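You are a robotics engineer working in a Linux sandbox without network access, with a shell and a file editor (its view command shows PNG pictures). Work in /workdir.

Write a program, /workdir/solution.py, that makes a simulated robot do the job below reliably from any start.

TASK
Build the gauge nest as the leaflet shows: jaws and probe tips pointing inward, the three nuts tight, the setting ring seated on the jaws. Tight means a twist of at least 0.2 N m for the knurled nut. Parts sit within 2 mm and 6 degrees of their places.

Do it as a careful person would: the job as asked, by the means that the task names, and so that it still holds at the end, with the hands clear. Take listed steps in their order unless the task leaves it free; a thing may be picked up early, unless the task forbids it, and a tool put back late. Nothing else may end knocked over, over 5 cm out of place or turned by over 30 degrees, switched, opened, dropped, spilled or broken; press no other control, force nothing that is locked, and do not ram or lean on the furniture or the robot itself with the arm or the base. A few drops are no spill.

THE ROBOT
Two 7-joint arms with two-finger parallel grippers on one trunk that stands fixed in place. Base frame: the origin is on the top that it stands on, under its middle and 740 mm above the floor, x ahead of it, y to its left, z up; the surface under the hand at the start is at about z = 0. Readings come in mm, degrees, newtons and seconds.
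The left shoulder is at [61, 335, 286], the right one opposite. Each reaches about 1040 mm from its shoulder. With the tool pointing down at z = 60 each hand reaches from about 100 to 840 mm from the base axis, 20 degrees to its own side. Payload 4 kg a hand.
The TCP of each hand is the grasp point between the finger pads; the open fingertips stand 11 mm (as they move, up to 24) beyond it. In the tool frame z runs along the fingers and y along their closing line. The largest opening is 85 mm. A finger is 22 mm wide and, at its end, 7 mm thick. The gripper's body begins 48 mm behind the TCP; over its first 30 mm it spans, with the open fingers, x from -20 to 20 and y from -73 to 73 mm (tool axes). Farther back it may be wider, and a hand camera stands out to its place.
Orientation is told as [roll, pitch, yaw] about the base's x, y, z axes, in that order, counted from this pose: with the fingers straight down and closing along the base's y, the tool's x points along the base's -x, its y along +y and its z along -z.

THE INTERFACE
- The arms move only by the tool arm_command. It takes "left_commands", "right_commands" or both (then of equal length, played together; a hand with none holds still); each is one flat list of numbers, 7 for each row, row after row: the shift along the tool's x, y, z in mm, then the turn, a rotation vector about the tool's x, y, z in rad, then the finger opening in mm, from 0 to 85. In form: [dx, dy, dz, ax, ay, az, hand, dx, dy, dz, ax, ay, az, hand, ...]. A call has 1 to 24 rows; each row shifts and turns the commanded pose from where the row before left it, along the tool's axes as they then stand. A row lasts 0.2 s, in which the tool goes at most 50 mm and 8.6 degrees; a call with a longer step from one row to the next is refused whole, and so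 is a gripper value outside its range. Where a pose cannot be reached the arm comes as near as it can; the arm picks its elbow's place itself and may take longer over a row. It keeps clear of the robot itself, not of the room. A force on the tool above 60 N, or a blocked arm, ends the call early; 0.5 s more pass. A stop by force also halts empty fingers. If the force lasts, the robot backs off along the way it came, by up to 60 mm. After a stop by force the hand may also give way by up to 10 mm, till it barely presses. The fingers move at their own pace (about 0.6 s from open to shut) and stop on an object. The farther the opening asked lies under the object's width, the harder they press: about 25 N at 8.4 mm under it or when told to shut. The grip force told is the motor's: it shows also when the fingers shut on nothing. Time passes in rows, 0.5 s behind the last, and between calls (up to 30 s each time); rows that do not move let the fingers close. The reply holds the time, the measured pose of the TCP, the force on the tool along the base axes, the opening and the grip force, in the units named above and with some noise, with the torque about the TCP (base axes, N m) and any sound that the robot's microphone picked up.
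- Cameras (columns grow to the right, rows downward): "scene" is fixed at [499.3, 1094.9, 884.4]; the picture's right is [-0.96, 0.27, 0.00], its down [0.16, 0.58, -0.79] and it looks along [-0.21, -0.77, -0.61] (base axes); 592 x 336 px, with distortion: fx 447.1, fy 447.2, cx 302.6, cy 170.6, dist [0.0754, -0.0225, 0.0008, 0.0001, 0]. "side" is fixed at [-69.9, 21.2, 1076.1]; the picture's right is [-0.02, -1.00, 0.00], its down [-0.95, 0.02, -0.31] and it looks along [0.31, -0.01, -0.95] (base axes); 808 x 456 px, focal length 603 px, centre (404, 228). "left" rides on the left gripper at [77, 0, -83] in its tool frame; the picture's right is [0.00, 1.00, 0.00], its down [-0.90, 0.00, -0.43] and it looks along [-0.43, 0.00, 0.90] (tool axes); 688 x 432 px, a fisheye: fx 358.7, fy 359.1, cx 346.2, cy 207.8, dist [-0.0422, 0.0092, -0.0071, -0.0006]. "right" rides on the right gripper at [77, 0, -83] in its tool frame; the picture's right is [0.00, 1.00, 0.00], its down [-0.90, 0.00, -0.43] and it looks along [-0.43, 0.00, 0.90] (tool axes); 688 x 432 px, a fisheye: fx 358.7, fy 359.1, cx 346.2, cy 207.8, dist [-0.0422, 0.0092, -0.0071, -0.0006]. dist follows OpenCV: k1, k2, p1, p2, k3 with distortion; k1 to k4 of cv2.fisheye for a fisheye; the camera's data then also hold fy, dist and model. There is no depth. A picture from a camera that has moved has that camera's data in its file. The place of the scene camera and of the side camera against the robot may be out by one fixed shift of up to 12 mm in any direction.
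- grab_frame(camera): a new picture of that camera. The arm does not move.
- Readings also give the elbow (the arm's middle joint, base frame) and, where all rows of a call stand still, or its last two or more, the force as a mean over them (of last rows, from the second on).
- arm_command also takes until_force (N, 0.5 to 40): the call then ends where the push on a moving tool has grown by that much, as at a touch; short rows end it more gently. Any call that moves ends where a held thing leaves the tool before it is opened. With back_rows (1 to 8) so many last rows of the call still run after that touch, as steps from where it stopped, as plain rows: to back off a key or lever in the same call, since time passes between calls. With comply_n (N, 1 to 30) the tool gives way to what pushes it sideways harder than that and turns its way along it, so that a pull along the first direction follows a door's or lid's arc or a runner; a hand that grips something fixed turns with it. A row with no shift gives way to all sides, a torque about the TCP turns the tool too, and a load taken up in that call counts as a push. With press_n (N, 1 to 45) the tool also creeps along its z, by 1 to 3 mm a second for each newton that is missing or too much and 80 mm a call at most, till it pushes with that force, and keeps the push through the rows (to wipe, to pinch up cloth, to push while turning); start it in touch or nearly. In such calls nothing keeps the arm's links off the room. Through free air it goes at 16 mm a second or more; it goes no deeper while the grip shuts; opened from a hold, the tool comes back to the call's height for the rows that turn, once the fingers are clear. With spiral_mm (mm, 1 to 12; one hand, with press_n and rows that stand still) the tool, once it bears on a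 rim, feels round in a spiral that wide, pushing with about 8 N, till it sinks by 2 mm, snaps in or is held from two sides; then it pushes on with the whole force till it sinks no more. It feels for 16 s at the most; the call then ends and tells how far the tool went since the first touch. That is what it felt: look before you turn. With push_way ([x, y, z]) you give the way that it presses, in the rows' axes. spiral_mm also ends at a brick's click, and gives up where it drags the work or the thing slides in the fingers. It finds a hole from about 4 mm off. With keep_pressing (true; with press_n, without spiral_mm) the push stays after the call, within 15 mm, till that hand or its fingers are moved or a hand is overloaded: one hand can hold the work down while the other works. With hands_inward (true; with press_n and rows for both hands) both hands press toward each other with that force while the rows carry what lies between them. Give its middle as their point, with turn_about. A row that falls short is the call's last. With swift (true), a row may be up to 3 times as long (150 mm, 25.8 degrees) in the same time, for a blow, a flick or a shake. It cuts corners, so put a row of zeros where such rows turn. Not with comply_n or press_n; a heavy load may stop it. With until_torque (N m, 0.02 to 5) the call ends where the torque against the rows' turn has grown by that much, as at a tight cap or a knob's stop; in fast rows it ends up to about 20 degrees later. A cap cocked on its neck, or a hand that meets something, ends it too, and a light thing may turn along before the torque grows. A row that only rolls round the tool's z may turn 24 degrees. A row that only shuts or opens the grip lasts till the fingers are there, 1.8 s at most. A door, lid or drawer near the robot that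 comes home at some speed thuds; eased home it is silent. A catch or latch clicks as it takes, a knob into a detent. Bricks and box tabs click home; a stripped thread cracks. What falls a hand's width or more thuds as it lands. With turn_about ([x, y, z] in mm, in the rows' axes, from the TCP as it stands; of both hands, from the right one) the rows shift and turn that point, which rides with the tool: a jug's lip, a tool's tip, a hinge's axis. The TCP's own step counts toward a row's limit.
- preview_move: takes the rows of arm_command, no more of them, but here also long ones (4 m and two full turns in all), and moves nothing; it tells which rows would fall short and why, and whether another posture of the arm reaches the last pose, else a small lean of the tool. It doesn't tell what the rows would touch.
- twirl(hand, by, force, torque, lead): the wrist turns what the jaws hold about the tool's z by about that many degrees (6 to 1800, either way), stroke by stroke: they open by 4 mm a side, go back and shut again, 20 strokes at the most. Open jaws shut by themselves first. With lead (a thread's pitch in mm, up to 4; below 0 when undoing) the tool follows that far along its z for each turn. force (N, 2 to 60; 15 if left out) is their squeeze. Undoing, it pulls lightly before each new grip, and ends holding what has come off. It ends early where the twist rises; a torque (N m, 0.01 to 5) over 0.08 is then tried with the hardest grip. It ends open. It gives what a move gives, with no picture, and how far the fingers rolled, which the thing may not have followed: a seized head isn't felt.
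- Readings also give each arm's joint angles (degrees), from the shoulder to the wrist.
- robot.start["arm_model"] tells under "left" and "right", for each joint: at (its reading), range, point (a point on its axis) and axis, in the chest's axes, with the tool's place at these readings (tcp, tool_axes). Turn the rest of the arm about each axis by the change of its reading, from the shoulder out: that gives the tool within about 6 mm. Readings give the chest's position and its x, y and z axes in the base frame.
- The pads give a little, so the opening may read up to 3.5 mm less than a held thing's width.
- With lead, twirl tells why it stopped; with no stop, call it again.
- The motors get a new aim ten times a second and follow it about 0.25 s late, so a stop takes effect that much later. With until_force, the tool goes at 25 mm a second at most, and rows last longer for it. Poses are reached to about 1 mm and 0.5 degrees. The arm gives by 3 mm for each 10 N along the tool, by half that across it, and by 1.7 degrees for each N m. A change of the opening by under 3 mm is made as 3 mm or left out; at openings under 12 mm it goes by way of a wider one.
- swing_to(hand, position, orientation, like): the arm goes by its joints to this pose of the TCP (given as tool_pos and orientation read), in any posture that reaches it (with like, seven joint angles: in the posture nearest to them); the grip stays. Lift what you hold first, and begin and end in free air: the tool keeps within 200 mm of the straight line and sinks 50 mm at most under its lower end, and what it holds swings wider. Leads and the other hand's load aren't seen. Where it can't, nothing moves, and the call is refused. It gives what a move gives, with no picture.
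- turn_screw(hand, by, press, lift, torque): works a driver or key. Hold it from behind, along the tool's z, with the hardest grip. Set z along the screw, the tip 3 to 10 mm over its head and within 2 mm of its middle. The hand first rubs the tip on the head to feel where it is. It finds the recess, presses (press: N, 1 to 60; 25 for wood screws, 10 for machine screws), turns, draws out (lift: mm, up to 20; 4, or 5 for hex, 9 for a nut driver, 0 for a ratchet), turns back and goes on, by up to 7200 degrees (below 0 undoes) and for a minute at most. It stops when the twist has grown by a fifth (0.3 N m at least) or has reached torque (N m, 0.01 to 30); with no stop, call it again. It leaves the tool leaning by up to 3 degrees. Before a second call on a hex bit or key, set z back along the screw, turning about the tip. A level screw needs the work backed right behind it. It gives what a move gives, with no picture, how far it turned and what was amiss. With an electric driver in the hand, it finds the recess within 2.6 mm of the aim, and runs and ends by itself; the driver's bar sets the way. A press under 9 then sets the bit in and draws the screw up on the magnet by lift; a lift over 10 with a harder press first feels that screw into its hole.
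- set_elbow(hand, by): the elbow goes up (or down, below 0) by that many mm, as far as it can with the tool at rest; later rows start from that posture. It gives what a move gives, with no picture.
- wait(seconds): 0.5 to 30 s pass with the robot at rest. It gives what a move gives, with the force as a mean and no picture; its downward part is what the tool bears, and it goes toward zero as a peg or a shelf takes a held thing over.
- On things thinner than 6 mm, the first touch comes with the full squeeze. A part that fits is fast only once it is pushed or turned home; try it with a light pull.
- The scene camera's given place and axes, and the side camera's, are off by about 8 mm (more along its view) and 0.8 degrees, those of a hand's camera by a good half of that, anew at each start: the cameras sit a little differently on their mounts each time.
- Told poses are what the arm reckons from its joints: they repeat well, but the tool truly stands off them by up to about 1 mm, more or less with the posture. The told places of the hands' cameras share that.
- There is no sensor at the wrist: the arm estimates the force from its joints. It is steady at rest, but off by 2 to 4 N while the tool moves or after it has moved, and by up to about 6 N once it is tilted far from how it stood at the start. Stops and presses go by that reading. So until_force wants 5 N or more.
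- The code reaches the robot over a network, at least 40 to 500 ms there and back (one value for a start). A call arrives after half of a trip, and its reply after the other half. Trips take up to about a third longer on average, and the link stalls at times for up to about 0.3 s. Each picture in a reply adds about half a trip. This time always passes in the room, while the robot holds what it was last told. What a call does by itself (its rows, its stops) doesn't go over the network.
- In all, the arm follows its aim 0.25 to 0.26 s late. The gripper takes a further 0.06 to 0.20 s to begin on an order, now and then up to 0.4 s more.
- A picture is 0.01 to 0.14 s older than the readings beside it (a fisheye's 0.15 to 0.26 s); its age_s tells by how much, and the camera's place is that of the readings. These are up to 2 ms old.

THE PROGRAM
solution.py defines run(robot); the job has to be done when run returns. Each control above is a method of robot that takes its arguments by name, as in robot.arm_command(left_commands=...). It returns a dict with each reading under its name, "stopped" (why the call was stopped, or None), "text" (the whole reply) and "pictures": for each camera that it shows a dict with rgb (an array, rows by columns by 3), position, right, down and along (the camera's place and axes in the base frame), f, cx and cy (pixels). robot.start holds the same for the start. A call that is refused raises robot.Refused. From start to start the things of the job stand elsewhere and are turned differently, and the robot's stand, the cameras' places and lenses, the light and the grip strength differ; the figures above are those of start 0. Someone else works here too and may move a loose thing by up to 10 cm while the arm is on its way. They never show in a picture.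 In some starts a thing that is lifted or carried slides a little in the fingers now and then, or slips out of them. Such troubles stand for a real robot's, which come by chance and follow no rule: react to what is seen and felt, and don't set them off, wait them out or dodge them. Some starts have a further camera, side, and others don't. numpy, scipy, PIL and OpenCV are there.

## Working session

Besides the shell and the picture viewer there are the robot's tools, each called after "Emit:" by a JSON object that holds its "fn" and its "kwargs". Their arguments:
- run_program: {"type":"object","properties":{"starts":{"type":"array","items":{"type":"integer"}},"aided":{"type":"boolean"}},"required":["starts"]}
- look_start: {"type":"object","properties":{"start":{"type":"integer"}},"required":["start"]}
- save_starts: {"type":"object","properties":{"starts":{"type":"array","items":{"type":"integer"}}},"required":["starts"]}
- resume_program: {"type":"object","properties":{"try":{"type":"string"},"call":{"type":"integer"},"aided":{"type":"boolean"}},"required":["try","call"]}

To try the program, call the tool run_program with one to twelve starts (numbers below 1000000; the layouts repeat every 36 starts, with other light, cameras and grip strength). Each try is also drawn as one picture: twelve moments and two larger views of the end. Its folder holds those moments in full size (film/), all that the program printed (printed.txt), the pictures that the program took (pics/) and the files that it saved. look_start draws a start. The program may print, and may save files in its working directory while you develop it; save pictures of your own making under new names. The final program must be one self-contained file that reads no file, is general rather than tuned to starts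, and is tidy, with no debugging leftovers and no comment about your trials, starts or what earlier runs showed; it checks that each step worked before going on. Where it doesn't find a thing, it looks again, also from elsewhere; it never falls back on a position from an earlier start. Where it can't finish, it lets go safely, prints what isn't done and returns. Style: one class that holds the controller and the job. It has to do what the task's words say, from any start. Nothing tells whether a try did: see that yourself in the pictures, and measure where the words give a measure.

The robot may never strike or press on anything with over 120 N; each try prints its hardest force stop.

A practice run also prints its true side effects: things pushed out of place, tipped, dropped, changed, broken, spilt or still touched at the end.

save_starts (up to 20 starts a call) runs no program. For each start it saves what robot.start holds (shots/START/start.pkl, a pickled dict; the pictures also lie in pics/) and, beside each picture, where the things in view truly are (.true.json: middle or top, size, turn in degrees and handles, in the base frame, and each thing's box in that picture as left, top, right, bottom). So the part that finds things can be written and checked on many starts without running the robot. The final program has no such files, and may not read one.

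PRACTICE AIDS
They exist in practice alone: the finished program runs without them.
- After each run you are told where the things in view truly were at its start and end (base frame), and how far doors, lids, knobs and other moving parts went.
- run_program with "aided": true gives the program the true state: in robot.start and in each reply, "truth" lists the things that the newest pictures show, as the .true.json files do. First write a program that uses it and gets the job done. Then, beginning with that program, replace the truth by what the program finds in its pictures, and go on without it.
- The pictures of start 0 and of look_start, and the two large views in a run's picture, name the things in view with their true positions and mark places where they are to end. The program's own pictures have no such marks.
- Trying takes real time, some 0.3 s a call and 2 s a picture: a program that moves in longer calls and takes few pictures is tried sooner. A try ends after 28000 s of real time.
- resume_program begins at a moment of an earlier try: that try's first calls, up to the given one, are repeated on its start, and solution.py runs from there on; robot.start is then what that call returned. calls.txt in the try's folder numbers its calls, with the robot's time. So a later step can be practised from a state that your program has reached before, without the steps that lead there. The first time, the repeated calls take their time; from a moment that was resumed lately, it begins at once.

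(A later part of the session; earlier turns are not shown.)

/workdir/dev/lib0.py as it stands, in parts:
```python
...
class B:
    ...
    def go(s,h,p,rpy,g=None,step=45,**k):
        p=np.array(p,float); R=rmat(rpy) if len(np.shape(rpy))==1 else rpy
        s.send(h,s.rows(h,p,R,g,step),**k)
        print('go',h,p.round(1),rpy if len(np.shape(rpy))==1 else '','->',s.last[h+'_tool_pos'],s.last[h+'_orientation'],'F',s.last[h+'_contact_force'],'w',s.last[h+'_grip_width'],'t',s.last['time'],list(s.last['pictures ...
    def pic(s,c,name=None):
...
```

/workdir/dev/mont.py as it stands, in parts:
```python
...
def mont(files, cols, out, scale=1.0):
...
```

View /workdir/runs/005_start0/film.png

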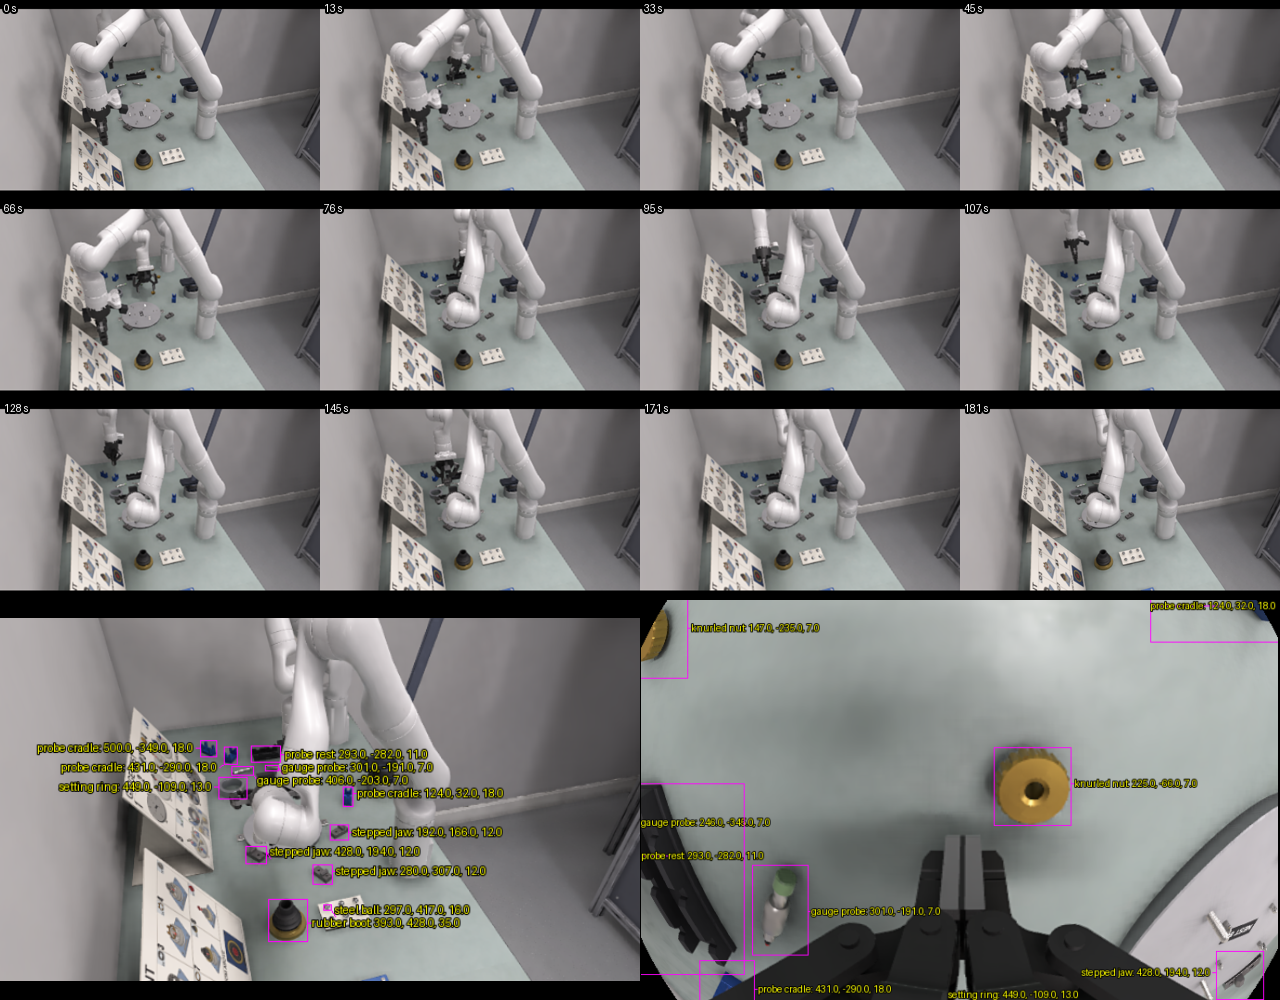

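```bash
cd /workdir && cat > dev/cam.py <<'E'
import numpy as np, cv2, pickle, json, glob
class Cam:
    def __init__(s,p):
        s.p=p; s.rgb=p['rgb']; s.t=np.array(p['position'],float)
        R=np.array([p['right'],p['down'],p['along']],float).T
        u,_,vt=np.linalg.svd(R); s.R=u@vt
        s.f=np.array([p['f'],p.get('fy',p['f'])]); s.c=np.array([p['cx'],p['cy']]); s.model=p.get('model'); s.d=p.get('dist')
    def proj(s,P):
        q=(np.asarray(P,float)-s.t)@s.R
        if s.model=='fisheye':
            r=np.hypot(q[...,0],q[...,1]); th=np.arctan2(r,q[...,2]); t2=th*th; d=s.d
            k=th*(1+t2*(d[0]+t2*(d[1]+t2*(d[2]+t2*d[3]))))/np.maximum(r,1e-9)
            k=np.where(th<1.25,k,1e3)
            return q[...,:2]*k[...,None]*s.f+s.c
        z=np.maximum(q[...,2],1e-3); x=q[...,0]/z; y=q[...,1]/z
        if s.d is not None:
            k1,k2,p1,p2,k3=s.d; r2=np.minimum(x*x+y*y,1.5); k=1+r2*(k1+r2*(k2+r2*k3))
            x,y=x*k+2*p1*x*y+p2*(r2+2*x*x),y*k+p1*(r2+2*y*y)+2*p2*x*y
        return np.stack([x,y],-1)*s.f+s.c
    def ray(s,u):
        m=(np.asarray(u,float)-s.c)/s.f
        if s.model=='fisheye':
            rd=np.linalg.norm(m,axis=-1); th=rd.copy(); d=s.d
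            for _ in range(8):
                t2=th*th; th=rd/(1+t2*(d[0]+t2*(d[1]+t2*(d[2]+t2*d[3]))))
            v=np.concatenate([m*(np.sin(th)/np.maximum(rd,1e-9))[...,None],np.cos(th)[...,None]],-1)
        else:
            x,y=m[...,0],m[...,1]
            if s.d is not None:
                k1,k2,p1,p2,k3=s.d
                for _ in range(6):
                    r2=x*x+y*y; k=1+r2*(k1+r2*(k2+r2*k3)); x,y=(m[...,0]-2*p1*x*y-p2*(r2+2*x*x))/k,(m[...,1]-p1*(r2+2*y*y)-2*p2*x*y)/k
            v=np.stack([x,y,np.ones_like(x)],-1); v/=np.linalg.norm(v,axis=-1,keepdims=True)
        return v@s.R.T
    def onz(s,u,z=0):
        v=s.ray(u); return s.t+v*((z-s.t[2])/v[...,2])[...,None]
    def ortho(s,x0,x1,y0,y1,res,z=0):
        X,Y=np.meshgrid(np.arange(x1,x0,-res),np.arange(y1,y0,-res),indexing='ij')
        u=s.proj(np.stack([X,Y,np.full_like(X,z)],-1)).astype(np.float32)
        return cv2.remap(s.rgb,u[...,0],u[...,1],cv2.INTER_CUBIC)
def start(i): return pickle.load(open(f'/workdir/shots/{i}/start.pkl','rb'))
def truth(i):
    th={}
    for f in glob.glob(f'/workdir/shots/{i}/pics/*.true.json'):
        for t in json.load(open(f))['things']: th[(t['name'],tuple(t['centre']))]=t
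    return list(th.values())
def load(run,n):
    r=pickle.load(open(glob.glob(f'/workdir/runs/{run}*/p_{n}.pkl')[0],'rb')); c=Cam(list(r['pictures'].values())[0]); c.reading=r.get('reading'); return c
def tri(cams,us):
    A=np.zeros((3,3)); b=np.zeros(3)
    for c,u in zip(cams,us):
        v=c.ray(np.array(u,float)); M=np.eye(3)-np.outer(v,v); A+=M; b+=M@c.t
    return np.linalg.solve(A,b)
E
python3 - <<'E'
import sys; sys.path.insert(0,'dev')
from cam import *; from mont import mont
ims=[]
for i in (0,1,2,4,7,19,25,33,24):
    s=start(i); c=Cam(s['pictures']['scene']); x0,x1,y0,y1,res=-150,850,-1300,700,3.5
    o=c.ortho(x0,x1,y0,y1,res)[...,::-1].copy()
    f=lambda x,y:(int((y1-y)/res),int((x1-x)/res))
    for y in range(-1200,700,200):
        cv2.line(o,f(x0,y),f(x0+50,y),(0,255,255)); cv2.putText(o,str(y),f(x0+60,y+40),0,0.3,(0,255,255))
        for x in range(0,850,200): cv2.drawMarker(o,f(x,y),(0,255,255),cv2.MARKER_CROSS,3)
    for y in (335,-335): cv2.circle(o,f(61,y),int(234/res),(0,0,255)); cv2.circle(o,f(61,y),int(730/res),(255,0,0))
    cv2.putText(o,str(i),(5,20),0,0.7,(0,255,0)); ims.append(o)
mont(ims,3,'v/m.png')
E
```

```text
(no output)
```

View /workdir/v/m.png

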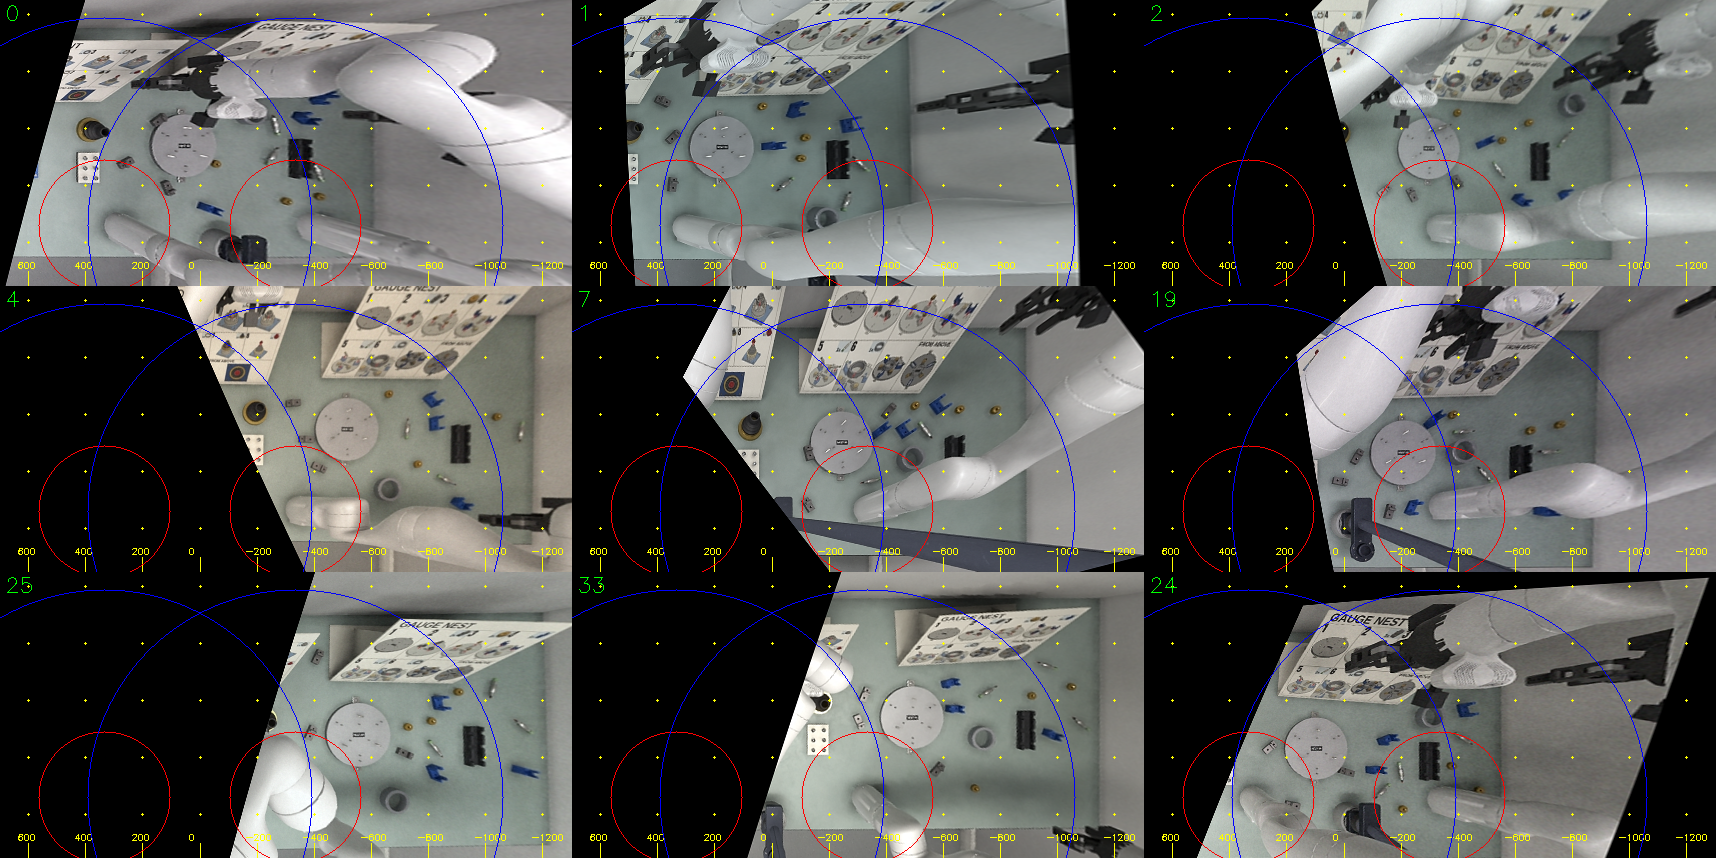

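```bash
cd /workdir && python3 - <<'E'
import sys; sys.path.insert(0,'dev')
from cam import *
C={i:Cam(start(i)['pictures']['side']) for i in (0,1,2,3,5)}
print('foot',tri([C[1],C[2],C[3],C[5]],[(537,283),(392,420),(577,319),(517,280)]))
print('clamp',tri([C[1],C[2],C[3],C[5]],[(544,238),(400,394),(584,286),(524,256)]))
# pole line: planes
N=[];d=[]
for i,a,b in ((1,(544,238),(610,0)),(2,(400,394),(478,209)),(3,(584,286),(712,0)),(5,(524,256),(617,0))):
    n=np.cross(C[i].ray(np.array(a,float)),C[i].ray(np.array(b,float))); n/=np.linalg.norm(n); N.append(n); d.append(n@C[i].t)
N=np.array(N); d=np.array(d)
for z in (100,400,700,900):
    print(z,np.linalg.lstsq(np.vstack([N[:,:2],[0,0.3]]),np.r_[d-N[:,2]*z,0],rcond=None)[0])
v=C[2].ray(np.array([485.,182])); print('head',C[2].t+v*(-C[2].t[1]/v[1]))
for i in range(36):
    T=truth(i); print(i,[(t['name'][:7],t['centre'][:2],t['yaw']) for t in T if t['name'] in('rubber boot','probe rest','leaflet')])
E
python3 - <<'E'
import sys; sys.path.insert(0,'/workdir/dev')
from cam import *; from mont import mont
ims=[]
for i,c,(x,y) in ((1,'side',(537,250)),(2,'side',(400,380)),(3,'side',(577,290)),(4,'side',(560,380)),(19,'scene',(330,260)),(0,'side',(430,380))):
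    im=start(i)['pictures'][c]['rgb'][...,::-1]; ims.append(cv2.resize(cv2.getRectSubPix(np.ascontiguousarray(im),(200,150),(x,y)),None,fx=2,fy=2,interpolation=cv2.INTER_CUBIC))
mont(ims,3,'/workdir/v/m.png')
E
```

```text
foot [-4.51624953  6.59580835 21.33785582]
clamp [-10.22338229 -10.50186434 108.8602923 ]
100 [ -8.52337984 -12.85898725]
400 [-71.95909756  -9.18370554]
700 [-135.39481528   -5.50842384]
900 [-177.68529376   -3.05823603]
head [-171.87220401    0.          896.43862797]
0 [('leaflet', [587.0, 600.0], -90.0), ('leaflet', [626.0, 7.0], -92.0), ('rubber ', [393.0, 428.0], 180.0)]
1 [('leaflet', [587.0, 700.0], -90.0), ('rubber ', [393.0, 528.0], 180.0), ('leaflet', [615.0, 69.0], -89.0)]
2 [('rubber ', [393.0, 28.0], -180.0)]
3 [('rubber ', [393.0, 28.0], 180.0)]
4 [('leaflet', [587.0, 0.0], -90.0), ('rubber ', [393.0, -172.0], 180.0)]
5 [('rubber ', [393.0, 528.0], 180.0), ('probe r', [293.0, -182.0], -90.0)]
6 [('leaflet', [622.0, 42.0], -90.0), ('rubber ', [393.0, 478.0], 180.0), ('probe r', [293.0, -232.0], -90.0)]
7 [('leaflet', [560.0, -304.0], -90.0), ('leaflet', [537.0, 250.0], -90.0), ('probe r', [243.0, -632.0], -90.0)]
8 [('leaflet', [629.0, -329.0], -90.0), ('probe r', [293.0, -582.0], -90.0), ('rubber ', [393.0, 128.0], 180.0)]
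9 [('leaflet', [633.0, -224.0], -90.0), ('probe r', [293.0, -582.0], -90.0), ('rubber ', [393.0, 128.0], 180.0)]
10 [('rubber ', [393.0, 528.0], 180.0), ('leaflet', [622.0, 86.0], -91.0)]
11 [('leaflet', [587.0, 0.0], -90.0), ('rubber ', [393.0, -172.0], 180.0)]
12 [('leaflet', [623.0, 112.0], -91.0), ('probe r', [293.0, -182.0], -90.0), ('rubber ', [393.0, 528.0], 180.0)]
13 [('leaflet', [593.0, -32.0], -87.0), ('probe r', [293.0, -282.0], -90.0), ('rubber ', [393.0, 428.0], 180.0)]
14 [('leaflet', [619.0, -77.0], -91.0), ('probe r', [293.0, -332.0], -90.0), ('rubber ', [393.0, 378.0], 180.0)]
15 [('leaflet', [631.0, -372.0], -91.0), ('rubber ', [393.0, 28.0], -180.0)]
16 [('probe r', [293.0, -682.0], -90.0), ('rubber ', [393.0, 28.0], 180.0)]
17 [('rubber ', [393.0, 528.0], -180.0), ('leaflet', [614.0, 124.0], -88.0), ('probe r', [293.0, -182.0], -90.0)]
18 [('leaflet', [587.0, 0.0], -90.0), ('rubber ', [393.0, -172.0], 180.0)]
19 [('rubber ', [293.0, 128.0], 180.0), ('leaflet', [522.0, -285.0], -89.0)]
20 [('rubber ', [393.0, 128.0], -180.0)]
21 [('leaflet', [587.0, 700.0], -90.0), ('rubber ', [393.0, 528.0], 180.0)]
22 [('probe r', [293.0, -182.0], -90.0), ('leaflet', [617.0, 100.0], -90.0), ('rubber ', [393.0, 528.0], 180.0)]
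23 [('rubber ', [393.0, 528.0], 180.0), ('probe r', [293.0, -182.0], -90.0)]
24 [('leaflet', [502.0, 26.0], -94.0), ('probe r', [193.0, -282.0], -90.0), ('rubber ', [293.0, 428.0], 180.0)]
25 [('leaflet', [537.0, -50.0], -90.0)]
26 [('rubber ', [393.0, 528.0], 180.0), ('leaflet', [587.0, 700.0], -90.0)]
27 [('rubber ', [393.0, 28.0], -180.0), ('probe r', [293.0, -682.0], -90.0), ('leaflet', [587.0, 200.0], -90.0)]
28 [('leaflet', [594.0, 5.0], -97.0), ('probe r', [293.0, -282.0], -90.0), ('rubber ', [393.0, 428.0], 180.0)]
29 [('leaflet', [571.0, -348.0], -88.0), ('rubber ', [343.0, 78.0], -180.0), ('leaflet', [537.0, 250.0], -90.0)]
30 [('leaflet', [565.0, 70.0], -94.0), ('rubber ', [343.0, 478.0], 180.0), ('leaflet', [537.0, 650.0], -90.0)]
31 [('rubber ', [343.0, 78.0], 180.0), ('leaflet', [576.0, -346.0], -90.0), ('probe r', [243.0, -632.0], -90.0)]
32 [('rubber ', [393.0, 128.0], 180.0), ('leaflet', [630.0, -287.0], -90.0), ('probe r', [293.0, -582.0], -90.0)]
33 [('leaflet', [587.0, 0.0], -90.0), ('probe r', [293.0, -882.0], -90.0)]
34 [('rubber ', [393.0, 528.0], 180.0), ('leaflet', [587.0, 700.0], -90.0)]
35 [('leaflet', [587.0, 200.0], -90.0), ('rubber ', [393.0, 28.0], 180.0), ('probe r', [293.0, -682.0], -90.0)]
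```

View /workdir/v/m.png

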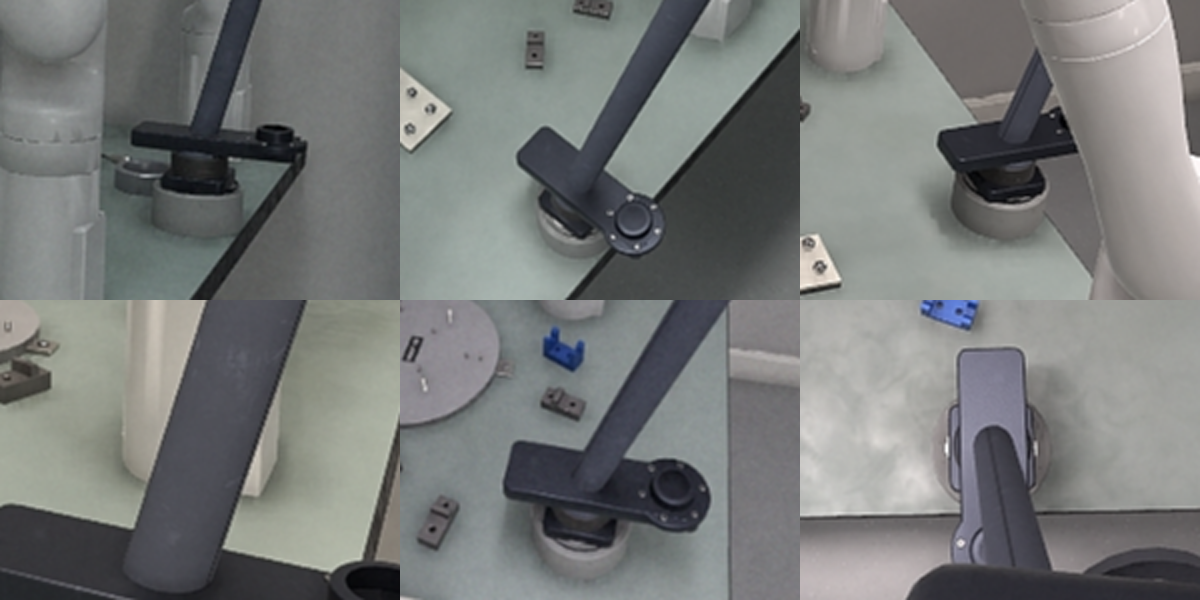

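```bash
cd /workdir && cat >> dev/cam.py <<'E'
def crop(c,P,w=170,h=150,s=3,gain=1.0):
    u=c.proj(np.array(P,float))
    im=cv2.getRectSubPix(np.ascontiguousarray(c.rgb[...,::-1]),(w,h),(float(round(u[0])),float(round(u[1]))))
    im=cv2.resize(im,None,fx=s,fy=s,interpolation=cv2.INTER_CUBIC)
    return np.clip(255*(im/255.)**(1/gain),0,255).astype(np.uint8)
E
python3 - <<'E'
import sys; sys.path.insert(0,'/workdir/dev')
from cam import *; from mont import mont
ims=[crop(load('004',n),[192,165,12],140,140,3,1.5) for n in ('jaw0a','jaw1b','jaw1c','jaw2a')]
ims+=[crop(load('005',n),[431,-290,18],140,140,3,1.5) for n in ('cradle0a','cradle1c','cradle2a','cradle2c')]
ims+=[crop(load('005','probe0c'),[301,-191,7],140,140,3,1.2),crop(load('005','probe0a'),[301,-191,7],210,210,2,1.2)]
ims+=[crop(load('005',n),[275,3,7],84,84,5,1.2) for n in ('nut0a','nut0c')]
mont(ims,4,'/workdir/v/m.png')
E
```

```text
(no output)
```

View /workdir/v/m.png

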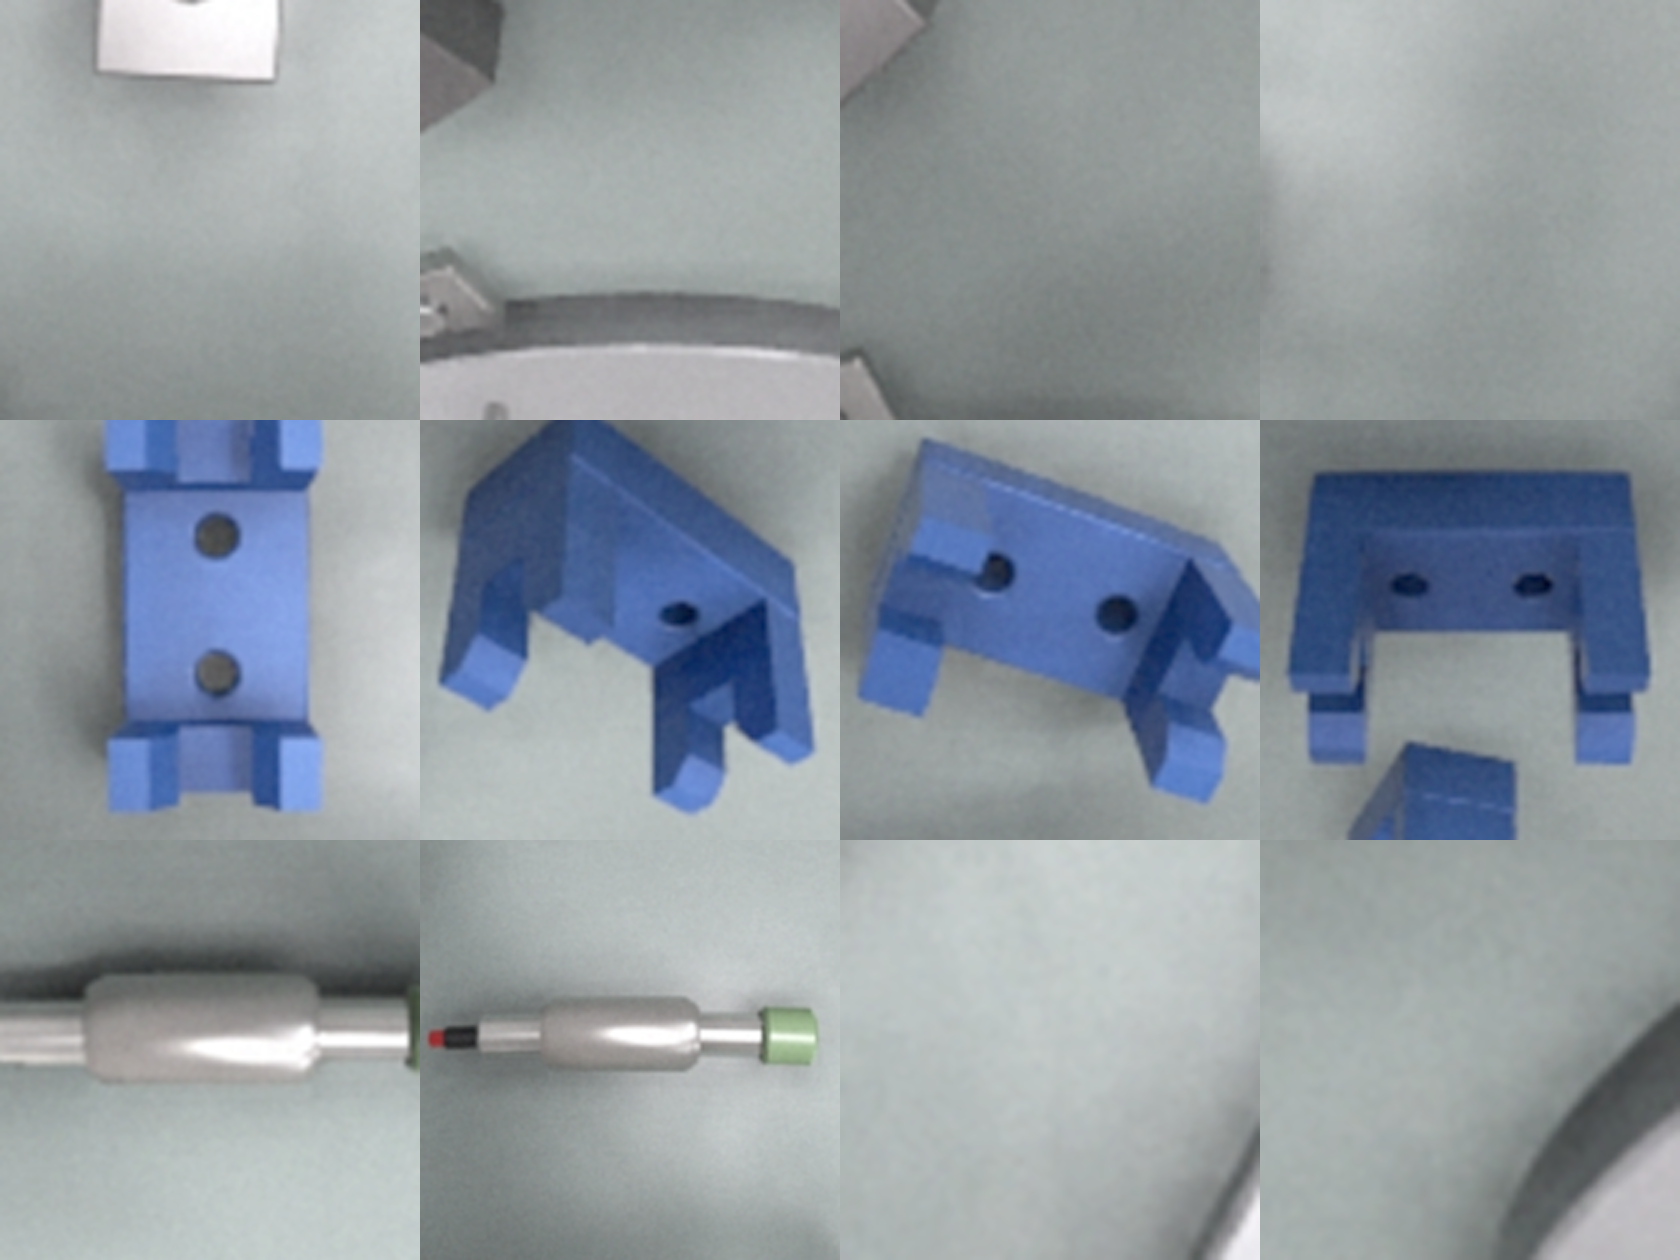

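```bash
cd /workdir && python3 - <<'E'
import sys; sys.path.insert(0,'/workdir/dev')
from cam import *; from mont import mont
ims=[crop(load('004',n),[142,140,12],130,130,3,1.4) for n in ('jaw0a','jaw1b','jaw2a')]+[crop(load('005','jawpre'),[192,165,12],130,130,3,1.4)]
ims+=[crop(load('005',n),[225,-66,7],78,78,5,1.3) for n in ('nut0a','nut1c','open0')]+[crop(load('004','plate8'),[395,110,22],130,130,3,1.)]
ims+=[crop(load('004','plate9'),[375,110,22],130,130,3,1.),crop(load('004','plate10'),[250,110,15],130,130,3,1.),crop(load('005','jawshow0'),[400,130,243],78,78,5,1.5),crop(load('005','jawshow2'),[400,145,243],78,78,5,1.5)]
mont(ims,4,'/workdir/v/m.png')
E
```

```text
(no output)
```

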